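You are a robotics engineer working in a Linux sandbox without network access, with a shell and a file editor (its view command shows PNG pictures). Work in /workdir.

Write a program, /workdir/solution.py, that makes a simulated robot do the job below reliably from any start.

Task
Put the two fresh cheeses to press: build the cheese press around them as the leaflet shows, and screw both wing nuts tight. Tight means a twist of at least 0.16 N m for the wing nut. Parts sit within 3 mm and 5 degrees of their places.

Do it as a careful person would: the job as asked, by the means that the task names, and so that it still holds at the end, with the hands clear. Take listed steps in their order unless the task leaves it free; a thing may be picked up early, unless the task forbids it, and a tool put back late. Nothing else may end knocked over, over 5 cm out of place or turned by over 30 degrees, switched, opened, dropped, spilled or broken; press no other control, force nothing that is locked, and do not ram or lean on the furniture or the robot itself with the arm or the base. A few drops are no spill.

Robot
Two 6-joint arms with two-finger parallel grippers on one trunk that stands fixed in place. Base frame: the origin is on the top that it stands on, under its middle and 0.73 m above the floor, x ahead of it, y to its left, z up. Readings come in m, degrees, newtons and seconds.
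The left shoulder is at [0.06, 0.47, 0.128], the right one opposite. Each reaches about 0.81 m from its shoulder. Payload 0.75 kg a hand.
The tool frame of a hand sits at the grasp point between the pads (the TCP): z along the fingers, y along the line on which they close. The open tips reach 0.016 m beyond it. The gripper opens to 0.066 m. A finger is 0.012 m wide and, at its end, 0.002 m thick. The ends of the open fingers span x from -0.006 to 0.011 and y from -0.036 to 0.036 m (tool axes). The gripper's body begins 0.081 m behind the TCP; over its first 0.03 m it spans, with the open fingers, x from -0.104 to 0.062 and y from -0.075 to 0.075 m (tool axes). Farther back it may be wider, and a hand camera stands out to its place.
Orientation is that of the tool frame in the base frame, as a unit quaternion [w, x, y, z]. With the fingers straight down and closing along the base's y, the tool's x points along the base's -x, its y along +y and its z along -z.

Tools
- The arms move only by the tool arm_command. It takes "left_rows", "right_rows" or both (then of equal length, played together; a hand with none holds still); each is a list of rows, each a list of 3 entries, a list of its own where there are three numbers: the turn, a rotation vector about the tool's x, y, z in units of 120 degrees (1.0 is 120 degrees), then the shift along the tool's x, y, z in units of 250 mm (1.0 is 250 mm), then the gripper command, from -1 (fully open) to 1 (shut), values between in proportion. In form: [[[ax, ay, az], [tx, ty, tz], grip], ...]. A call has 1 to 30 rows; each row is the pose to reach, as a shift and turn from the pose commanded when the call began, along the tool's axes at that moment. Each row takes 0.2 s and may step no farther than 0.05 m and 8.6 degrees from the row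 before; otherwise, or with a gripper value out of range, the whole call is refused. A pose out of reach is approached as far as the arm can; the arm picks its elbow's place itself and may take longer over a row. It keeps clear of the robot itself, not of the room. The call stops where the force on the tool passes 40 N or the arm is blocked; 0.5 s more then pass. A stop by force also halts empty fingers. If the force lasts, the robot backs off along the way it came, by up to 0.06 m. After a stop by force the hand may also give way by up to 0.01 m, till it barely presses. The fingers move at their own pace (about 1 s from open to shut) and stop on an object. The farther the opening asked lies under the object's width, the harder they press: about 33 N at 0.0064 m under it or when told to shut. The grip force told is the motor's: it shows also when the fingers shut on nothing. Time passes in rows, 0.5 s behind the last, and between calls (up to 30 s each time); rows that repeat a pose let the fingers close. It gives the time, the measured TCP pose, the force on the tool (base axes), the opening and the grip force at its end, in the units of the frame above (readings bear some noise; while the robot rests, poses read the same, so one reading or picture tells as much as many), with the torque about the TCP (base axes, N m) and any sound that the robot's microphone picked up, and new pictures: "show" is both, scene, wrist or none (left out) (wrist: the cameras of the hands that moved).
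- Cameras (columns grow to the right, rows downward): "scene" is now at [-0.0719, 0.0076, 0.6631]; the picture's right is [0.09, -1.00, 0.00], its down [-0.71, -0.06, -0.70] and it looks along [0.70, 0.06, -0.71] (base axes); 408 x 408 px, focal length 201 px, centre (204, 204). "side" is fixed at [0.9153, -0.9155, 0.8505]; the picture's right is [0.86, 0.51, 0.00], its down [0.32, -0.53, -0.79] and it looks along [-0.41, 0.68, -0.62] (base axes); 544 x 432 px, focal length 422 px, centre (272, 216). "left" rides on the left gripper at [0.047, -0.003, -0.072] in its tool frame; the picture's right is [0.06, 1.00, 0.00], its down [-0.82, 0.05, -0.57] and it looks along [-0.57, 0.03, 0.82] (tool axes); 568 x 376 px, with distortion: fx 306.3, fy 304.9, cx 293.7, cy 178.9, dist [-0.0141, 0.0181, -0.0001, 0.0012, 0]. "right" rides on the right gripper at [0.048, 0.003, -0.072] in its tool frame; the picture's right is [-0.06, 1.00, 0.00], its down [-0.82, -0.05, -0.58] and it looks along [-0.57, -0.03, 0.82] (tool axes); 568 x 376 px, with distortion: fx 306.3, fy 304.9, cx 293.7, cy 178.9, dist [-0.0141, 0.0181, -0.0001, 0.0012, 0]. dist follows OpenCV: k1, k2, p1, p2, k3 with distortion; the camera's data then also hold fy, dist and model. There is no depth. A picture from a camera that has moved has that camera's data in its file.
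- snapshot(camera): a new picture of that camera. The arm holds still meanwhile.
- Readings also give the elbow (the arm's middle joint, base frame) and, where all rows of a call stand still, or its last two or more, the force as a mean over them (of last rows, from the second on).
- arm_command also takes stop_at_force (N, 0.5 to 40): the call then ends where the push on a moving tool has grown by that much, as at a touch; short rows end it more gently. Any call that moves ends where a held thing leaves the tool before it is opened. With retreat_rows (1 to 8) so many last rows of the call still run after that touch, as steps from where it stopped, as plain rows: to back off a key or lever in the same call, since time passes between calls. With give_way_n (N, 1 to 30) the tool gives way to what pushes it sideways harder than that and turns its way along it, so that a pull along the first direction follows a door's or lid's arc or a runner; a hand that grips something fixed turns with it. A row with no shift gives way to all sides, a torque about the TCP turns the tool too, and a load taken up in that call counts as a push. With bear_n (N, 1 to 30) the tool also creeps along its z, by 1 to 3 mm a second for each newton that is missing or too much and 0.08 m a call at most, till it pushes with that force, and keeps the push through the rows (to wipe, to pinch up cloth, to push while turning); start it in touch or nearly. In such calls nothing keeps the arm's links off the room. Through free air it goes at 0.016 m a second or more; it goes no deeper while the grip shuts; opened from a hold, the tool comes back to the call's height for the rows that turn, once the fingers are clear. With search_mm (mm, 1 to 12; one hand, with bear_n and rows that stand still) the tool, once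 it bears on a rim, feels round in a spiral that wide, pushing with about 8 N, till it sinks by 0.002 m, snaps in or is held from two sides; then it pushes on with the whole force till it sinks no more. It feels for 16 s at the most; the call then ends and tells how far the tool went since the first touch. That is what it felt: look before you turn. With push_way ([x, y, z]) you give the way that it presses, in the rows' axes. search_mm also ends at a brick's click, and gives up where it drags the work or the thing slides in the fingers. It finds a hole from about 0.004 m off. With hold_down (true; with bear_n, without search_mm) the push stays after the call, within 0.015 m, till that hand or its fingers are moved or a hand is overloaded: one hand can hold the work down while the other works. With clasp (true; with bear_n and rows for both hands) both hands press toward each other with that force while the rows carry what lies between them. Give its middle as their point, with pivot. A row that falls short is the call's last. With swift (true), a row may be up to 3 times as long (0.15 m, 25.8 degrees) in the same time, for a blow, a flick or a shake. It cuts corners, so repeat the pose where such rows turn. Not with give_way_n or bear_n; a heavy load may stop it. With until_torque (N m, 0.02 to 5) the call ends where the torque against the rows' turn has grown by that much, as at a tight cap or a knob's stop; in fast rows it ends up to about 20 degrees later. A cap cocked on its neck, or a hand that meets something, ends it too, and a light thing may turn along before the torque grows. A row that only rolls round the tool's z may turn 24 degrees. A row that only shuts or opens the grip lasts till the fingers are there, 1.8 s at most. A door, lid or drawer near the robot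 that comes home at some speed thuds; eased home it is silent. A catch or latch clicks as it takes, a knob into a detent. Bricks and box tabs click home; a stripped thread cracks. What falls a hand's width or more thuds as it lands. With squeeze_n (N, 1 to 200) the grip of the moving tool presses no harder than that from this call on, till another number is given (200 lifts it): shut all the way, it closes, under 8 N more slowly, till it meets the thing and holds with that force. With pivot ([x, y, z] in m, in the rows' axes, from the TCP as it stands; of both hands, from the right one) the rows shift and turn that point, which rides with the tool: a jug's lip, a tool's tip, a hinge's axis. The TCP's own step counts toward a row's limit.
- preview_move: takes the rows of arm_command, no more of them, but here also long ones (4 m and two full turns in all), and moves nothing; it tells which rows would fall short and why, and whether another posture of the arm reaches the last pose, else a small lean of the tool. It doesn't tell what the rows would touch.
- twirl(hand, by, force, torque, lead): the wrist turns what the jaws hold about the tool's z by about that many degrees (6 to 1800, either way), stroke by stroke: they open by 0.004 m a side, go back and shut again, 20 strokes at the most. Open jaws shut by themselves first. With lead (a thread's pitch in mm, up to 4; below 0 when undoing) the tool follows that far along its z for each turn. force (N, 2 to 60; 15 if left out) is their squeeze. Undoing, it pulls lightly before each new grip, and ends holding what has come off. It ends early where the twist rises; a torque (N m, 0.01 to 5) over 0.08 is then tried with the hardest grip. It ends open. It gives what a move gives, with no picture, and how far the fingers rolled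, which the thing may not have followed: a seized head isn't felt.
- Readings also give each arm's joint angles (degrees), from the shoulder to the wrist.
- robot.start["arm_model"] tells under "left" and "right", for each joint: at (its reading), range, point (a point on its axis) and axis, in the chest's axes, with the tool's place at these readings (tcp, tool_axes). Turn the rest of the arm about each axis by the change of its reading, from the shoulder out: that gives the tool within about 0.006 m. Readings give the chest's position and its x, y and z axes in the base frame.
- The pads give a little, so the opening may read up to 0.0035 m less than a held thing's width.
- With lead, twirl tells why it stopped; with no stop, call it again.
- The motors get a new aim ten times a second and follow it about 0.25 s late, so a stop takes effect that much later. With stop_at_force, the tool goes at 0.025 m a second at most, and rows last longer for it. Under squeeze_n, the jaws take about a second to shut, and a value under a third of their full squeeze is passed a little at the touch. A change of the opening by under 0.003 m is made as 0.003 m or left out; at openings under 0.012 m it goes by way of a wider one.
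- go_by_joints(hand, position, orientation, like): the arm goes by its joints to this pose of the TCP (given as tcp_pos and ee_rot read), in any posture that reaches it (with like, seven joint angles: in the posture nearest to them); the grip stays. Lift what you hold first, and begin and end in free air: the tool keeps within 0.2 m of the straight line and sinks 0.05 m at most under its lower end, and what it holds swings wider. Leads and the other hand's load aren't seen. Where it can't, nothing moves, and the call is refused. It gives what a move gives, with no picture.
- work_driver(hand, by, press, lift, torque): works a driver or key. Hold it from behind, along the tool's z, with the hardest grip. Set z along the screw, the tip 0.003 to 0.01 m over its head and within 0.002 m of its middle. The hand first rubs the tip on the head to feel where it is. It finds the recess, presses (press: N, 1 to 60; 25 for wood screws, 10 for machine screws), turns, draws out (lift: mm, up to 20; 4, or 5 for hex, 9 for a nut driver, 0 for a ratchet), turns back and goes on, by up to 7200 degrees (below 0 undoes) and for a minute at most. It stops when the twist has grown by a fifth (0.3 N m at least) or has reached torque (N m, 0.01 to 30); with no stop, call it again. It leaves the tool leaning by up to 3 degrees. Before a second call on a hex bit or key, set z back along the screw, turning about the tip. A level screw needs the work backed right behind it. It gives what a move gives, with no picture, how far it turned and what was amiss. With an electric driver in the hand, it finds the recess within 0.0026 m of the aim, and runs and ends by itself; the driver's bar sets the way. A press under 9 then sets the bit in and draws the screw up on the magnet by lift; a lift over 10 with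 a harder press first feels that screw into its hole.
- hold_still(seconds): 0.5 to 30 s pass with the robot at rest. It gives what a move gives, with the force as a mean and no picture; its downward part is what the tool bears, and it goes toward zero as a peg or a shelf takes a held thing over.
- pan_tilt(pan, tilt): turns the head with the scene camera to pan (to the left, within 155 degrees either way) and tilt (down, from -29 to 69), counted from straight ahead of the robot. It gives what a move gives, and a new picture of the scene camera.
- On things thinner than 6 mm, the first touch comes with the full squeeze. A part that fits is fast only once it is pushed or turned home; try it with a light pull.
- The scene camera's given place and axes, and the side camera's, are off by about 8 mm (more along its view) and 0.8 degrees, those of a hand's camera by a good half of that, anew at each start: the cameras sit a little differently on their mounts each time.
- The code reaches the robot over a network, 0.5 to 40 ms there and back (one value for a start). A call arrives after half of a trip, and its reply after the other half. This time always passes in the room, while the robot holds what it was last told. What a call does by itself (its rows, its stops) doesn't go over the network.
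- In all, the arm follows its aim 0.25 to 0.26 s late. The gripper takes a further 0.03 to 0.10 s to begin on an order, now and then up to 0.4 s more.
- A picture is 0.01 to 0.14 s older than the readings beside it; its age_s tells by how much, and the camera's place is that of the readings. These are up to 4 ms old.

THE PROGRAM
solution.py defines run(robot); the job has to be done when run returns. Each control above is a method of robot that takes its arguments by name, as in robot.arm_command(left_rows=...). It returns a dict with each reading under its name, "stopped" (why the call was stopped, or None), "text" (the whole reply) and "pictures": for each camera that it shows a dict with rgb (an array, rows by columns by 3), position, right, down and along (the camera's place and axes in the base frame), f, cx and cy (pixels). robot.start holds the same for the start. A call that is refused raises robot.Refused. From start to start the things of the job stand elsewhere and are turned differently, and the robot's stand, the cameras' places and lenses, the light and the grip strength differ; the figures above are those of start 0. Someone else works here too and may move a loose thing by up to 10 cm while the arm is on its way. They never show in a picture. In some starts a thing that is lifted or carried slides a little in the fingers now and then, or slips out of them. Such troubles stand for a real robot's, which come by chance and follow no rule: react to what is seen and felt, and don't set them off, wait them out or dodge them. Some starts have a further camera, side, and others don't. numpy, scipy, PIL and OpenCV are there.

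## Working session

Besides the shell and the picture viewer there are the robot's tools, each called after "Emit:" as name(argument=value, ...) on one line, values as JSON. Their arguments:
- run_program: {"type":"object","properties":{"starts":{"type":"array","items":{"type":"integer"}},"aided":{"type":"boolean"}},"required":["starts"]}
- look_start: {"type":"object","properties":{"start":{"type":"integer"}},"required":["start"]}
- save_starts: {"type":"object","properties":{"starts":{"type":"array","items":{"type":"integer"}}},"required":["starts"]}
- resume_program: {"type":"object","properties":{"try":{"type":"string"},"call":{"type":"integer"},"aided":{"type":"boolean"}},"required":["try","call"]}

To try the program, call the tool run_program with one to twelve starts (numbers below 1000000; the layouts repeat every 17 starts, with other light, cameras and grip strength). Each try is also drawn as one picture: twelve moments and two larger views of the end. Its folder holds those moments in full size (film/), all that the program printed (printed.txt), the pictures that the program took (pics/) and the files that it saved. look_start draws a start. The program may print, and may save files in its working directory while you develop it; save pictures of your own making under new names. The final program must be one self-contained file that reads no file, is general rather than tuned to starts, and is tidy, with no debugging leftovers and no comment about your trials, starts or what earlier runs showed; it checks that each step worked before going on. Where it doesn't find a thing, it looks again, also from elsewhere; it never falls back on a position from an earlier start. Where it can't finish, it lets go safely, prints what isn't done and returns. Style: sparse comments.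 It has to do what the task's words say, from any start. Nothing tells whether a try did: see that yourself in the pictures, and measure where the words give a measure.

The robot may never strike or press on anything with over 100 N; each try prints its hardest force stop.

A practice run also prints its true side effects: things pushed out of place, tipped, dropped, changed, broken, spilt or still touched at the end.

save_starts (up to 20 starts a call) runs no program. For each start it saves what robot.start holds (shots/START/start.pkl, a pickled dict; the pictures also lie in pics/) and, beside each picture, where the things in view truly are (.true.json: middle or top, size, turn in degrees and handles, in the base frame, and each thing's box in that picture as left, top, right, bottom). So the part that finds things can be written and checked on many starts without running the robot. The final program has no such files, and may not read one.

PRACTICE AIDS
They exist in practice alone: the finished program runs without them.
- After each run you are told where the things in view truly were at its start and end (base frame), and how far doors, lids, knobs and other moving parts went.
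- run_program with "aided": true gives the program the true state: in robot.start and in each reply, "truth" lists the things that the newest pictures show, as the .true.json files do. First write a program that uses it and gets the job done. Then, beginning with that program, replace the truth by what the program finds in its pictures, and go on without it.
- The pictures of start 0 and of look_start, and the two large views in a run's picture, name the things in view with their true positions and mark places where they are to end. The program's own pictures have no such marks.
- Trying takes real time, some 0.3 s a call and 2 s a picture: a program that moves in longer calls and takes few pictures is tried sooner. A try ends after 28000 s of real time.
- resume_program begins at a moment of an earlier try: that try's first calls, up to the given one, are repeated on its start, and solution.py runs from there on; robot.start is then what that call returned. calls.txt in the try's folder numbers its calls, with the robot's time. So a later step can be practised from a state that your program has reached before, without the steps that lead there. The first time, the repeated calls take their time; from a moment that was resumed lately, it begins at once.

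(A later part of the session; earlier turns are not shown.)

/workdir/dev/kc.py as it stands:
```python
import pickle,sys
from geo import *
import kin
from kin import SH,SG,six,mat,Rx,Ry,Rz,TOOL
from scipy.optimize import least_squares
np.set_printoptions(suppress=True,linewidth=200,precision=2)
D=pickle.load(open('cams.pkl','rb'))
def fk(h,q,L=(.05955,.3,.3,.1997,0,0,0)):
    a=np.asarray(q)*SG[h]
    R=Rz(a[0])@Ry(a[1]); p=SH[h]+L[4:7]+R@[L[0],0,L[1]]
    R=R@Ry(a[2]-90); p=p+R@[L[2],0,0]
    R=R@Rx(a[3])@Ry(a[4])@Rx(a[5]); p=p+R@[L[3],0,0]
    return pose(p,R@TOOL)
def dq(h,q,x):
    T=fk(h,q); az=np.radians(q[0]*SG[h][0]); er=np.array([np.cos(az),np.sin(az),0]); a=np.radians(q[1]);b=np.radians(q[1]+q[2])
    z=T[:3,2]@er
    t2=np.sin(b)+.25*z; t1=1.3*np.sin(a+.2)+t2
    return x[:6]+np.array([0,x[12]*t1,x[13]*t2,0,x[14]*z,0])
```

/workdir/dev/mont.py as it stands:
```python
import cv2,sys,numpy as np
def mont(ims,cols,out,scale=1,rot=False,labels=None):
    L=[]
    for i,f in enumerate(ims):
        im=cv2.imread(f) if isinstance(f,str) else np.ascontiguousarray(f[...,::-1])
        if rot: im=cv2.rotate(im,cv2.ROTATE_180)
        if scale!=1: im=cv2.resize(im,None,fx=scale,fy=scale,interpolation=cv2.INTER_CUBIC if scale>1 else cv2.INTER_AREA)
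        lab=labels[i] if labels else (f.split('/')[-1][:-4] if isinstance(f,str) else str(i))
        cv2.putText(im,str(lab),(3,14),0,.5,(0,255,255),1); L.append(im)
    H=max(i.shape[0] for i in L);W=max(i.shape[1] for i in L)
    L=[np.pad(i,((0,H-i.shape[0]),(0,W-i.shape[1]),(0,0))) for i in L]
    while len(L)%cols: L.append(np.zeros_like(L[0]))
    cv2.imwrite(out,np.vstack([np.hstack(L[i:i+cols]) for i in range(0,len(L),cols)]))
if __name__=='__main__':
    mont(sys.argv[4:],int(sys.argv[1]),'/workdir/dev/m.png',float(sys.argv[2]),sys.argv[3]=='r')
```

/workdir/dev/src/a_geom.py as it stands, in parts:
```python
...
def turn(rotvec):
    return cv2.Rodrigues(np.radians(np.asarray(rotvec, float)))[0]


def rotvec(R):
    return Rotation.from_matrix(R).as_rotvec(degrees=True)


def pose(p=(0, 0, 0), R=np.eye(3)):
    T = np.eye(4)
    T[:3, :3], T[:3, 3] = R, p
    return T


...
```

```bash
cd /workdir/dev; cat > t8.py <<'E'
import pickle,cv2,numpy as np
from mont import mont
ims=[];lab=[]
for s in (7,8,11):
    st=pickle.load(open(f'../shots/{s}/start.pkl','rb'))
    for h in('left','right'): ims.append(st['pictures'][h]['rgb']); lab.append(f'{s}{h}')
mont(ims[::2]+ims[1::2],3,'m.png',.8,False,lab[::2]+lab[1::2])
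E
python3 t8.py
cat > t9.py <<'E'
from kc import *
out=pickle.load(open('cams2.pkl','rb'))
for h,x0,C in out:
    M=np.mean([inv(fk(h,c['q']))@c['T0'] for c in C],0); U,_,V=np.linalg.svd(M[:3,:3]); M[:3,:3]=U@V
    for mode in ('T0','q','back'):
        def res(x,raw=False):
            o=[]
            for c in C:
                q=c['q']; E=inv(fk(h,q))@c['T0'] if mode!='q' else M
                T=fk(h,q+dq(h,q,x)+(x[15:21]*c['dir'] if mode=='back' else 0))@E@pose(x[6:9]*1e-3,turn(x[9:12])); e=inv(c['T'])@T; e=np.r_[e[:3,3]*1e3,rotvec(e[:3,:3])]
                S=np.linalg.inv(c['H'])*.5+np.diag([.1]*3+[.003]*3)
                o.append(e if raw else np.linalg.solve(np.linalg.cholesky(S),e))
            return np.array(o) if raw else np.r_[np.concatenate(o),x/np.array([3]*6+[8]*3+[1]*3+[1]*9)]
        s=least_squares(res,np.r_[x0,np.zeros(6)],loss='soft_l1'); r=res(s.x,True); at=r[:,:3]+np.cross(np.radians(r[:,3:]),[0,0,300])
        print(h,mode,len(C),'cost',round(s.cost),'res',r.std(0),'at300',at.std(0),s.x[12:] if mode=='back' else '')
E
python3 t9.py
```

```text
left T0 36 cost 312 res [2.02 1.78 1.08 0.27 0.22 0.14] at300 [1.22 0.74 1.08] 
left q 36 cost 325 res [1.87 1.7  1.19 0.29 0.21 0.16] at300 [1.19 0.86 1.19] 
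left back 36 cost 307 res [2.   1.75 1.06 0.27 0.22 0.15] at300 [1.22 0.63 1.06] [ 0.61  0.29  0.06  0.01 -0.04 -0.04 -0.02  0.03  0.  ]
right T0 36 cost 177 res [1.22 1.34 0.52 0.22 0.23 0.12] at300 [0.97 0.97 0.52] 
right q 36 cost 164 res [1.2  1.13 0.64 0.21 0.22 0.12] at300 [0.86 0.78 0.64] 
right back 36 cost 171 res [1.19 1.34 0.52 0.22 0.22 0.11] at300 [0.92 0.96 0.52] [ 0.19 -0.36  0.26  0.02 -0.02 -0.01 -0.05  0.01 -0.  ]
left T0 36 cost 328 res [1.95 1.88 0.84 0.15 0.16 0.16] at300 [1.57 1.44 0.84] 
left q 36 cost 320 res [1.85 1.78 0.88 0.16 0.17 0.15] at300 [1.46 1.32 0.88] 
left back 36 cost 315 res [1.9  1.85 0.82 0.14 0.16 0.15] at300 [1.48 1.42 0.82] [ 0.48 -0.23  0.15  0.05 -0.03 -0.01 -0.03 -0.    0.03]
right T0 36 cost 178 res [1.14 1.06 0.9  0.12 0.13 0.08] at300 [0.71 0.7  0.9 ] 
right q 36 cost 207 res [1.07 1.08 1.03 0.14 0.16 0.08] at300 [0.71 0.77 1.03] 
right back 36 cost 174 res [1.14 1.05 0.88 0.13 0.13 0.08] at300 [0.72 0.68 0.88] [ 0.01  0.7   0.04 -0.01 -0.01  0.02 -0.03  0.01 -0.01]
left T0 35 cost 137 res [0.84 0.87 0.49 0.11 0.14 0.1 ] at300 [0.67 0.53 0.49] 
left q 35 cost 152 res [0.83 0.76 0.59 0.12 0.15 0.11] at300 [0.74 0.57 0.59] 
left back 35 cost 124 res [0.78 0.85 0.47 0.1  0.13 0.1 ] at300 [0.54 0.46 0.47] [ 0.06 -0.35  0.21  0.   -0.02 -0.03 -0.08  0.    0.01]
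right T0 36 cost 381 res [2.46 1.8  1.09 0.21 0.23 0.16] at300 [1.9  1.24 1.09] 
right q 36 cost 369 res [2.25 1.61 1.13 0.24 0.23 0.15] at300 [1.82 1.18 1.13] 
right back 36 cost 372 res [2.36 1.74 1.11 0.2  0.22 0.17] at300 [1.86 1.17 1.11] [ 0.45 -0.84  0.22  0.05  0.   -0.01 -0.04 -0.02  0.01]
```

View /workdir/dev/m.png

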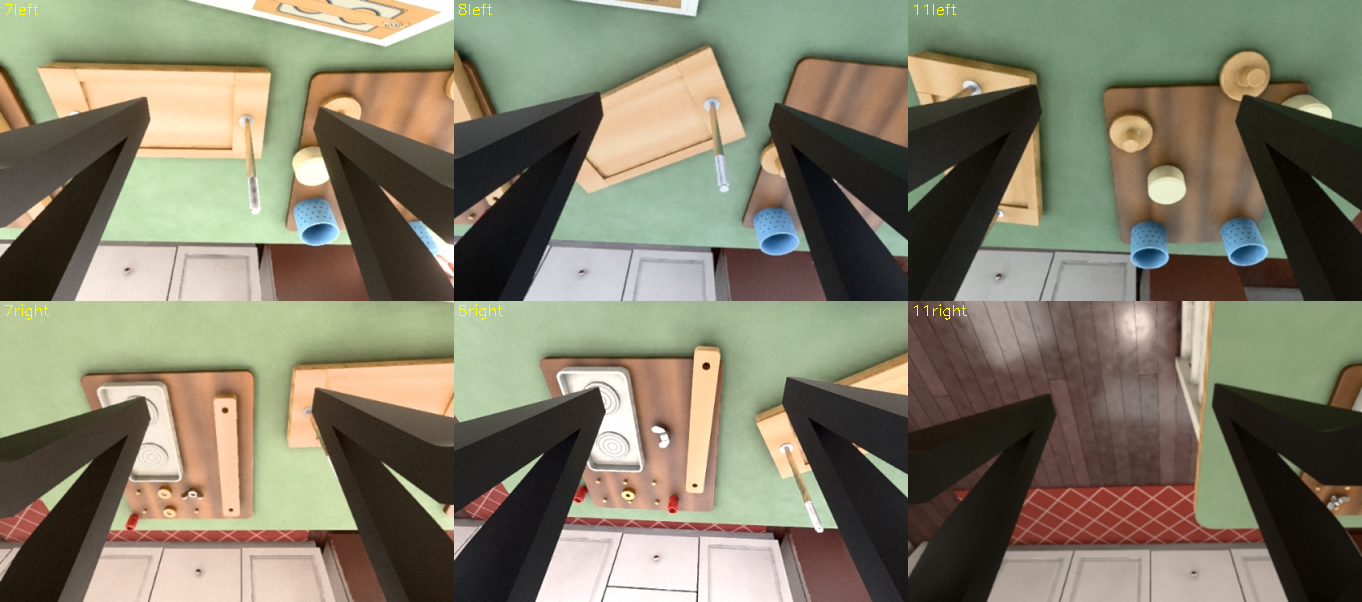

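```bash
cd /workdir; ls; ls dev dev/src; ls runs; cat dev/kin.py; cat dev/ex.py
```

```text
dev
pics
runs
shots
solution.py
start0
dev:
__pycache__
build.sh
cams.pkl
cams2.pkl
ex.py
geo.py
geom.pkl
kc.py
kin.py
lib.py
m.png
mont.py
sides_a.png
sides_b.png
src
t1.py
t2.py
t3.py
t4.py
t5.py
t6.py
t7.py
t8.py
t9.py
tab.py

dev/src:
a_geom.py
b_shapes.py
002_start1
003_start7
004_start7
005_start7
006_start7
007_start11
007_start7
007_start8
import numpy as np
from scipy.spatial.transform import Rotation as Rot
DOWN=np.diag([-1.,1,-1])
def Rx(a): return Rot.from_euler('x',a,degrees=True).as_matrix()
def Ry(a): return Rot.from_euler('y',a,degrees=True).as_matrix()
def Rz(a): return Rot.from_euler('z',a,degrees=True).as_matrix()
def quat(R):
    x,y,z,w=Rot.from_matrix(R).as_quat(); return [w,x,y,z]
def mat(q): return Rot.from_quat([q[1],q[2],q[3],q[0]]).as_matrix()
SH={'left':np.array([.06,.47,.128]),'right':np.array([.06,-.47,.128])}
SG={'left':np.array([-1,1,1,-1,1,-1.]),'right':np.array([1,1,1,1,1,1.])}
def six(q7): return np.array(q7)[[0,1,3,4,5,6]]
TOOL=np.array([[0,0,1],[0,1,0],[-1,0,0.]])
def fk(h,q):
    a=np.asarray(q)*SG[h]
    R=Rz(a[0])@Ry(a[1]); p=SH[h]+R@[.06,0,.3]
    R=R@Ry(a[2]-90); p=p+R@[.3,0,0]
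    R=R@Rx(a[3])@Ry(a[4])@Rx(a[5]); p=p+R@[.2,0,0]
    return p,R@TOOL
LO=np.array([-175,-104,2,-175,-105,-175.]);HI=np.array([175,70,178,175,126,175.])
def ik(h,p,R,near=None):
    """elbow-up solution; None if out of reach"""
    M=R@TOOL.T; w=np.asarray(p)-.2*R[:,2]-SH[h]
    a0=np.degrees(np.arctan2(w[1],w[0])); r=np.hypot(w[0],w[1]); d=np.linalg.norm(w)
    L1=np.hypot(.06,.3);L2=.3
    if d>L1+L2: return None
    el=np.degrees(np.arctan2(w[2],r)+np.arccos((L1**2+d*d-L2**2)/(2*L1*d)))
    a1=90-el-np.degrees(np.arctan2(.06,.3))
    a2=180-np.degrees(np.arccos((L1**2+L2**2-d*d)/(2*L1*L2)))+np.degrees(np.arctan2(.06,.3))
    W=(Rz(a0)@Ry(a1+a2-90)).T@M
    e=Rot.from_matrix(W).as_euler('XYX',degrees=True)
    q=np.array([a0,a1,a2,*e])*SG[h]
    return q
import numpy as np, pickle, time
from kin import *
class Ex:
    def __init__(s,robot):
        s.robot=robot; s.r=robot.start; s.log=[dict(kind='start',r=robot.start)]
        s.cmd={h:(np.array(s.r[h+'_tcp_pos']),mat(s.r[h+'_ee_rot'])) for h in SH}
        s.g={h:-1 for h in SH}; s.truth={}
        s.note()
    def note(s):
        for t in s.r.get('truth') or []:
            s.truth.setdefault(t['name'],[])
            L=s.truth[t['name']]
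            L[:]=[o for o in L if np.linalg.norm(np.subtract(o['centre'],t['centre']))>.012]+[t]
    def call(s,name,tag='',**kw):
        s.r=r=getattr(s.robot,name)(**kw); s.note()
        s.log.append(dict(kind=name,tag=tag,kw=kw,r=r,cmd=dict(s.cmd)))
        extra=[l for l in r['text'].split('\n') if not l.startswith(('time','left_','right_','chest','head pan')) and 'joints allow' not in l and l!='taken']
        if extra or r['stopped']: print('   !',len(s.log)-1,r['stopped'],extra)
        return r
    def pose(s,h): return np.array(s.r[h+'_tcp_pos']),mat(s.r[h+'_ee_rot'])
    def rep(s,h,tag=''):
        p,R=s.pose(h); pc,Rc=s.cmd[h]; r=s.r
        print(len(s.log)-1,tag,h[0],'t',r['time'],'p',p,'err',np.round((p-pc)*1e3,1),np.round(Rot.from_matrix(R@Rc.T).as_rotvec(degrees=True),1),'F',r[h+'_force'],'M',r[h+'_moment'],'w',r[h+'_grip_width'],r[h+'_finger_force'],'q',six(r[h+'_joint angles']))
    def goto(s,h,p,R,tag=''):
        q=ik(h,p,R); kw={}
        if q is not None: kw['like']=[q[0],q[1],0,*q[2:]]
        s.cmd[h]=(np.array(p,float),R)
        try: s.call('go_by_joints',tag,hand=h,position=list(p),orientation=quat(R),**kw)
        except s.robot.Refused as e: print('refused',tag,e,q); return False
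        s.rep(h,tag); return True
    def move(s,h,p,R=None,g=None,show='none',tag='',step=.04,hold=0,rstep=8,**kw):
        p0,R0=s.cmd[h]; p=np.array(p,float); R=R0 if R is None else R
        if g is not None: s.g[h]=g
        rv=Rot.from_matrix(R0.T@R).as_rotvec(degrees=True); d=R0.T@(p-p0)
        n=int(max(np.linalg.norm(rv)/rstep,np.linalg.norm(d)/step))+1
        rows=[[list(rv*k/n/120),list(d*k/n/.25),s.g[h]] for k in range(1,n+1)]
        rows+=rows[-1:]*hold
        s.cmd[h]=(p,R)
        s.call('arm_command',tag,**{h+'_rows':rows},show=show,**kw); s.rep(h,tag)
        return s.r
    def snap(s,c,tag=''): return s.call('snapshot',tag,camera=c)
    def save(s): pickle.dump(s.log,open('log.pkl','wb'))
def lean(h,p,tilt,yaw=0):
    """tool leaning outward from the shoulder by tilt, rolled by yaw"""
    d=np.asarray(p)-SH[h]; az=np.degrees(np.arctan2(d[1],d[0]))
    return Rz(az)@Ry(-tilt)@Rz(yaw)@DOWN
np.set_printoptions(suppress=True,linewidth=200)
import json,glob
def alltruth(s):
    th={}
    for f in glob.glob(f'/workdir/shots/{s%17}/pics/*.true.json'):
        for t in json.load(open(f))['things']: th[(t['name'],tuple(t['centre']))]=t
    return list(th.values())
CAMP=np.array([.0475,0,-.072]); CAMA=np.array([-.574,0,.818])
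def view(e,h,target,dist,tilt,yaw=0,tag='',off=(0,0,0)):
    R=lean(h,target,tilt,yaw); p=np.asarray(target)-R@(CAMP+CAMA*dist)+off
    if e.goto(h,p,R,tag): e.snap(h,tag)
HANDPTS=np.array([[0,s*.036,.016] for s in(-1,1)]+[[a*.025,s*.075,-.08] for s in(-1,1) for a in(-1,1)]+[[.065,0,-.08]]+[[-.108,s*.022,z] for s in(-1,1) for z in(-.095,-.14)]+[[a*.03,s*.06,-.05] for s in(-1,1) for a in(-1,1)])
def safe(h,q):
    if q is None or (q<LO+3).any() or (q>HI-3).any() or q[2]<25 or abs(q[4])<12: return False
    p,R=fk(h,q); P=p+HANDPTS@R.T
    P=np.vstack([P,p-.2*R[:,2]-[0,0,.04]])
    if (P[:,2]<.1).any(): return False
    if ((P[:,2]<.195)&(P[:,1]<.26)&(P[:,1]>-.18)).any(): return False
    if ((P[:,0]+P[:,2]*.73<.37+.03)&(P[:,2]<.31)).any(): return False
    if abs(q[0])>55 and q[1]>35: return False
    return True
def jmove(e,h,q,show='none',tag='',hold=2):
    q0=ik(h,*e.cmd[h]); 
    for n in range(1,200):
        poses=[fk(h,q0+(q-q0)*k/n) for k in range(n+1)]
        if all(np.linalg.norm(a[0]-b[0])<.04 and Rot.from_matrix(a[1].T@b[1]).magnitude()<np.radians(8) for a,b in zip(poses,poses[1:])): break
    poses=poses[1:]+poses[-1:]*hold
    while poses:
        ch,poses=poses[:20],poses[20:]; p0,R0=e.cmd[h]
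        rows=[[list(Rot.from_matrix(R0.T@R).as_rotvec(degrees=True)/120),list(R0.T@(p-p0)/.25),e.g[h]] for p,R in ch]
        e.cmd[h]=ch[-1]
        e.call('arm_command',tag if not poses else '',**{h+'_rows':rows},show=show if not poses else 'none')
```

```bash
cd /workdir/dev; cat src/a_geom.py src/b_shapes.py; cat geo.py; cat tab.py; cat mont.py; cat build.sh
```

```text
"""Builds the cheese press around the two cheeses and tightens its wing nuts."""
import cv2
import numpy as np
from scipy.spatial import ConvexHull
from scipy.spatial.transform import Rotation

MM = 0.001
X, Y, Z = np.eye(3)


class Trouble(Exception):
    """A step did not work."""


# ---------------------------------------------------------------- geometry

def unit(v):
    return v / (np.linalg.norm(v, axis=-1, keepdims=True) + 1e-12)


def norm(v):
    return float(np.linalg.norm(v))


def turn(rotvec):
    return cv2.Rodrigues(np.radians(np.asarray(rotvec, float)))[0]


def rotvec(R):
    return Rotation.from_matrix(R).as_rotvec(degrees=True)


def pose(p=(0, 0, 0), R=np.eye(3)):
    T = np.eye(4)
    T[:3, :3], T[:3, 3] = R, p
    return T


def flat(x, y, z=0.0, yaw=0.0):
    return pose((x, y, z), turn(Z * yaw))


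def inv(T):
    return pose(-T[:3, :3].T @ T[:3, 3], T[:3, :3].T)


def apply(T, points):
    return np.asarray(points) @ T[:3, :3].T + T[:3, 3]


def shifted(T, shift):
    return pose(T[:3, 3] + shift, T[:3, :3])


def turned(T, rotation, about):
    R = turn(rotation)
    return pose(about + R @ (T[:3, 3] - about), R @ T[:3, :3])


def blend(A, B, t):
    R = A[:3, :3] @ turn(t * rotvec(A[:3, :3].T @ B[:3, :3]))
    return pose((1 - t) * A[:3, 3] + t * B[:3, 3], R)


def angle(a, b):
    return float(np.degrees(np.arccos(np.clip(unit(a) @ unit(b), -1, 1))))


def heading(v):
    return float(np.degrees(np.arctan2(v[1], v[0])))


def wrap(a, period=360.0):
    return (a + period / 2) % period - period / 2


def turn_onto(a, b):
    return unit(np.cross(a, b)) * angle(a, b)


# ---------------------------------------------------------------- shapes

def ring(r, z, x=0.0, y=0.0, n=32):
    a = np.arange(n) * 2 * np.pi / n
    r = r * (1 + 1 / np.cos(np.pi / n)) / 2
    return np.c_[x + r * np.cos(a), y + r * np.sin(a), np.full(n, z)] * MM


def lathe(*profile, x=0.0, y=0.0):
    return np.vstack([ring(r, z, x, y) for r, z in profile])


def drum(r, z0, z1, x=0.0, y=0.0):
    return lathe((r, z0), (r, z1), x=x, y=y)


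def slab(length, width, z0, z1, corner=0.0):
    dx, dy = length / 2 - corner, width / 2 - corner
    return np.vstack([ring(corner, z, sx * dx, sy * dy, 20)
                      for z in (z0, z1) for sx in (-1, 1) for sy in (-1, 1)])


class Hull:
    def __init__(self, points):
        hull = ConvexHull(points)
        self.corners = points[hull.vertices]
        self.planes = np.unique(hull.equations.round(6), axis=0)
        face = np.repeat(np.arange(len(hull.simplices)), 3)
        k = np.tile(np.arange(3), len(hull.simplices))
        other = hull.neighbors[face, k]
        n1, n2 = hull.equations[face, :3], hull.equations[other, :3]
        bend = (n1 * n2).sum(1)
        keep = (face < other) & (bend < 0.9999)
        self.a = points[hull.simplices[face, (k + 1) % 3]][keep]
        self.b = points[hull.simplices[face, (k + 2) % 3]][keep]
        self.n1, self.n2, self.sharp = n1[keep], n2[keep], bend[keep] < 0.5
        self.centre = (points.min(0) + points.max(0)) / 2
        self.radius = np.linalg.norm(points - self.centre, axis=1).max()

    def span(self, eye, rays, grow):
        """The stretch of each ray (0 at the eye, 1 at its end) that lies inside."""
        height = self.planes[:, :3] @ eye + self.planes[:, 3] - grow
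        rate = rays @ self.planes[:, :3].T
        t = -height / np.where(np.abs(rate) < 1e-12, 1e-12, rate)
        return np.where(rate < 0, t, 0).max(1), np.where(rate >= 0, t, 1).min(1).clip(max=1)

    def depth(self, points):
        return (points @ self.planes[:, :3].T + self.planes[:, 3]).max(-1)


class Solid(Hull):
    """A convex body of one material, less its convex hollows."""

    def __init__(self, skin, points, *hollows):
        super().__init__(points)
        self.skin, self.hollows = skin, [Hull(h) for h in hollows]

    def hides(self, eye, points):
        rays = points - eye
        length = np.linalg.norm(rays, axis=1)
        off = np.linalg.norm(np.cross(rays, self.centre - eye), axis=1) / length
        hidden = off < self.radius
        near = rays[hidden]
        t0, t1 = self.span(eye, near, -0.15 * MM)
        inside = t1 - t0
        for hollow in self.hollows:
            h0, h1 = hollow.span(eye, near, 0.15 * MM)
            inside -= np.clip(np.minimum(t1, h1) - np.maximum(t0, h0), 0, None)
        hidden[hidden] = inside * length[hidden] > 0.1 * MM
        return hidden

    def outline(self, eye, spacing):
        """Points on the outline and the sharp edges: place, direction, outward side, is outline."""
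        found = []
        for hull in [self] + self.hollows:
            front1 = ((eye - hull.a) * hull.n1).sum(1) > 0
            front2 = ((eye - hull.a) * hull.n2).sum(1) > 0
            if hull is self:
                rim = front1 != front2
                use, side = rim | (hull.sharp & front1), hull.n1 + hull.n2
            else:
                use = hull.sharp & (self.depth(hull.a) > -1e-5) & (self.depth(hull.b) > -1e-5)
                side = -np.where(np.abs(hull.n1[:, 2:]) < 0.5, hull.n1, hull.n2)
                rim = ((eye - hull.a) * side).sum(1) < 0
            a, along = hull.a[use], (hull.b - hull.a)[use]
            ends = np.r_[0, np.cumsum(np.linalg.norm(along, axis=1))]
            at = np.arange(spacing / 2, ends[-1], spacing)
            i = np.searchsorted(ends, at) - 1
            t = (at - ends[i]) / (ends[i + 1] - ends[i])
            found.append((a[i] + along[i] * t[:, None], unit(along[i]), side[use][i], rim[use][i]))
        return [np.concatenate(column) for column in zip(*found)]


from lib import *
G=dict(bh=22,rl=172,rw=92,rd=4,rx=102,rr=3.9,rt=160,wr=9,wh=2,bl=250,bw=120,
 pc=10,pw=3,pf=2,dr=25,dx=39.5,dh=6,pl=170,pb=90,ph=18,
 barc=6,hr=4.5,hx=102,barl=240,barw=30,barh=18,hi=27.2,ho=30,hh=48,cr=25.4,cc=2.7,ch=30,fr=26,fh=9,kr=9,kh=35.5,so=9.6,si=6.2,sh=29.5,co=12,ci=4.3,coh=10,tc=12,th=9,tl=240,tw=300)
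def model(name,g=G):
    globals().update({'_'+k:v for k,v in g.items()})
    if name=='cheese press base':
        return [Solid('wood',slab(_bl,_bw,0,_bh),slab(_rl,_rw,_bh-_rd,_bh))]+[Solid('steel',drum(_rr,_bh,_rt,s*_rx)) for s in(-1,1)]+[Solid('steel',drum(_wr,_bh,_bh+_wh,s*_rx)) for s in(-1,1)]
    if name=='whey pan':
        return [Solid('steel',slab(_pl,_pb,0,_ph,_pc),slab(_pl-2*_pw,_pb-2*_pw,_pf,_ph,_pc-_pw))]+[Solid('steel',drum(_dr,_pf,_dh,s*_dx)) for s in(-1,1)]
    if name=='press bar': return [Solid('wood',slab(_barl,_barw,0,_barh,_barc),*[drum(_hr,0,_barh,s*_hx) for s in(-1,1)])]
    if name=='cheese hoop': return [Solid('blue',drum(_ho,0,_hh),drum(_hi,0,_hh))]
    if name=='fresh cheese': return [Solid('cream',lathe((_cr,0),(_cr,_ch-_cc),(_cr-_cc,_ch)))]
    if name=='cheese follower': return [Solid('wood',drum(_fr,0,_fh)),Solid('wood',drum(_kr,_fh,_kh))]
    if name=='press spring': return [Solid('red',drum(_so,0,_sh),drum(_si,0,_sh))]
    if name=='spring collar': return [Solid('brass',drum(_co,0,_coh),drum(_ci,0,_coh))]
    if 'board' in name: return [Solid('tray',slab(_tl,_tw,0,_th,_tc))]
OWN={'cheese press base':'bh rl rw rx rr rt wr wh bl bw','whey pan':'pc pw dr dx dh pl pb ph','press bar':'barc hr hx barl barw barh','cheese hoop':'hi ho hh','fresh cheese':'cr cc ch','cheese follower':'fr fh kr kh','press spring':'so si sh','spring collar':'co ci coh'}
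class Cam:
    def __init__(s,pic):
        s.rgb=pic['rgb']; s.f=np.array([pic['f'],pic.get('fy',pic['f'])]); s.c=np.array([pic['cx'],pic['cy']])-.5; s.d=pic.get('dist',np.zeros(5))
        M=np.c_[pic['right'],pic['down'],pic['along']]; U,_,V=np.linalg.svd(M); s.T=pose(pic['position'],U@V); s.T0=s.T.copy()
        im=cv2.GaussianBlur(s.rgb.astype(np.float32),(0,0),.7); s.im=im
        s.gx=cv2.Sobel(im,cv2.CV_32F,1,0,ksize=1)/2; s.gy=cv2.Sobel(im,cv2.CV_32F,0,1,ksize=1)/2
        dark=(im.max(2)<105)&(im.max(2)-im.min(2)<30)
        s.free=~cv2.dilate(cv2.morphologyEx(dark.astype(np.uint8),cv2.MORPH_OPEN,np.ones((7,7))),np.ones((9,9))).astype(bool)
    def proj(s,P):
        x=P[:,:2]/np.maximum(P[:,2:],1e-3); r2=np.minimum((x*x).sum(1,keepdims=True),2); k1,k2,p1,p2,_=s.d; xy=x[:,:1]*x[:,1:]
        x=x*(1+k1*r2+k2*r2*r2)+2*xy*[p1,p2]+(r2+2*x*x)*[p2,p1]
        return x*s.f+s.c
    def pix(s,P): return s.proj(apply(inv(s.T),P))
def edges(cam,scene,which=None,px=5):
    out=[]
    for k,(n,M,T) in enumerate(scene):
        if which is not None and k not in which: continue
        eye=apply(inv(T),cam.T[:3,3])
        for S in M:
            p,t,side,rim=S.outline(eye,px*norm(eye-S.centre)/300)
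            out.append((apply(T,p),t@T[:3,:3].T,rim,np.full(len(p),k)))
    P,Tn,rim,K=[np.concatenate(c) for c in zip(*out)]
    u=cam.pix(P); H,W=cam.free.shape
    ok=(u>4).all(1)&(u[:,0]<W-5)&(u[:,1]<H-5)&(apply(inv(cam.T),P)[:,2]>.02)
    ok[ok]=cam.free[u[ok,1].round().astype(int),u[ok,0].round().astype(int)]
    for n,M,T in scene:
        I=inv(T); eye=apply(I,cam.T[:3,3])
        for S in M:
            if ok.any(): ok[ok]=~S.hides(eye,apply(I,P[ok]))
    P,Tn,rim,K,u=P[ok],Tn[ok],rim[ok],K[ok],u[ok]
    d=unit(cam.pix(P+Tn*1e-4)-u); return P,u,d[:,::-1]*[1,-1],rim,K
def strength(cam,u,n):
    m=u.astype(np.float32); sh=m.shape[:-1]; m=m.reshape(sh[0],-1,2)
    g=cv2.remap(cam.gx,m,None,cv2.INTER_LINEAR)*n[:,None,None,0]+cv2.remap(cam.gy,m,None,cv2.INTER_LINEAR)*n[:,None,None,1]
    return np.linalg.norm(g,axis=2).reshape(sh)
def search(cam,u,n,R):
    s=np.arange(-R,R+.1,.5); g=strength(cam,u[:,None]+s[None,:,None]*n[:,None],n)
    pk=(g[:,1:-1]>=g[:,2:])&(g[:,1:-1]>=g[:,:-2]); sc=np.where(pk,np.sqrt(g[:,1:-1])*np.exp(-.5*(s[1:-1]/R*1.3)**2),0); i=sc.argmax(1)+1; r=np.arange(len(u))
    i2=np.clip(i,2,len(s)-3); a,b,c=g[r,i2-2],g[r,i2],g[r,i2+2]
    off=s[i2]+np.clip((a-c)/(2*np.minimum(a-2*b+c,-1e-3)),-.5,.5)
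    return off,np.where(sc.max(1)>0,g[r,i],0)
def fitcam(cam,scene,Rs=(8,6,4,3,2.5,2.5)):
    for R in Rs:
        P,u,n,rim,K=edges(cam,scene)
        if len(P)<30: return None
        off,g=search(cam,u,n,R); w0=np.clip((g-4)/12,0,1)*np.where(rim,1,.3)
        Pc=apply(inv(cam.T),P); J=np.zeros((len(P),6))
        for k in range(6):
            d=np.eye(6)[k]; J[:,k]=((cam.proj(apply(inv(pose(d[:3]*1e-4,turn(d[3:]*.01))),Pc))-u)*n).sum(1)*(10 if k<3 else 100)
        x=np.zeros(6)
        for it in range(8):
            r=off-J@x; w=w0/(1+(r/(R/6))**2)**2; Hs=J.T@(J*w[:,None]); x=np.linalg.solve(Hs+np.diag([.01]*3+[.05]*3),J.T@(w*off))
        cam.T=cam.T@pose(x[:3]*1e-3,turn(x[3:]))
    cam.H=Hs
    return float((w0*(abs(r)<.7)).sum()/np.where(rim,1,.3).sum()),float(np.sqrt((w*r*r).sum()/w.sum())),len(P)
def coarse(cam,scene):
    best=(0,); T0=cam.T.copy(); c2=Cam.__new__(Cam); c2.gx=cv2.GaussianBlur(cam.gx,(0,0),2);c2.gy=cv2.GaussianBlur(cam.gy,(0,0),2)
    sh=np.stack(np.meshgrid(np.arange(-36,37,3),np.arange(-36,37,3)),-1).reshape(-1,2)
    for roll in range(-6,7,2):
        cam.T=T0@pose(R=turn(Z*roll)); P,u,n,rim,K=edges(cam,scene,px=9)
        if len(P)<10: continue
        sc=(np.minimum(strength(c2,u[:,None]+sh[None],n),8)*np.where(rim,1,.3)[:,None]).mean(0); i=sc.argmax()
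        if sc[i]>best[0]: best=(sc[i],cam.T@pose(R=turn(np.degrees([sh[i,1]/340,-sh[i,0]/340,0]))))
    cam.T=best[1] if len(best)>1 else T0
def draw(cam,scene,S=2):
    im=cv2.resize(cam.rgb,None,fx=S,fy=S,interpolation=cv2.INTER_CUBIC); P,u,n,rim,K=edges(cam,scene,px=3)
    for p,r in zip(u,rim): cv2.circle(im,tuple(np.round((p+.5)*S-.5).astype(int)),0 if S<2 else 1,(255,0,255) if r else (0,0,255),-1)
    return im
def truthscene(log,g=G):
    th={}
    for l in log:
        for t in l['r'].get('truth') or []: th[(t['name'],round(t['centre'][0],2),round(t['centre'][1],2))]=t
    return [(t['name'],model(t['name'],g),flat(*t['centre'][:2],t['foot_top_z'][0],t['yaw'])) for t in th.values() if t['tilt']==0 and model(t['name'],g)]
import json,glob,pickle
for s in range(17):
    th={}
    for f in glob.glob(f'shots/{s}/pics/*.true.json'):
        for t in json.load(open(f))['things']:
            th[(t['name'],tuple(t['centre']))]=t
    st=pickle.load(open(f'shots/{s}/start.pkl','rb'))
    print('== start',s,list(st['pictures']),'L',st['left_tcp_pos'],'R',st['right_tcp_pos'],st['head pan, tilt'], st['chest position'])
    for k in sorted(th):
        t=th[k]; print('  ',t['name'],t['centre'],t['size'],'yaw',t['yaw'],'tilt',t['tilt'],t['foot_top_z'],{a:b for a,b in t.items() if a not in('name','centre','size','yaw','tilt','foot_top_z','box')} or '')
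import cv2,sys,numpy as np
def mont(ims,cols,out,scale=1,rot=False,labels=None):
    L=[]
    for i,f in enumerate(ims):
        im=cv2.imread(f) if isinstance(f,str) else np.ascontiguousarray(f[...,::-1])
        if rot: im=cv2.rotate(im,cv2.ROTATE_180)
        if scale!=1: im=cv2.resize(im,None,fx=scale,fy=scale,interpolation=cv2.INTER_CUBIC if scale>1 else cv2.INTER_AREA)
        lab=labels[i] if labels else (f.split('/')[-1][:-4] if isinstance(f,str) else str(i))
        cv2.putText(im,str(lab),(3,14),0,.5,(0,255,255),1); L.append(im)
    H=max(i.shape[0] for i in L);W=max(i.shape[1] for i in L)
    L=[np.pad(i,((0,H-i.shape[0]),(0,W-i.shape[1]),(0,0))) for i in L]
    while len(L)%cols: L.append(np.zeros_like(L[0]))
    cv2.imwrite(out,np.vstack([np.hstack(L[i:i+cols]) for i in range(0,len(L),cols)]))
if __name__=='__main__':
    mont(sys.argv[4:],int(sys.argv[1]),'/workdir/dev/m.png',float(sys.argv[2]),sys.argv[3]=='r')
cd /workdir/dev; cat src/*.py > lib.py
```

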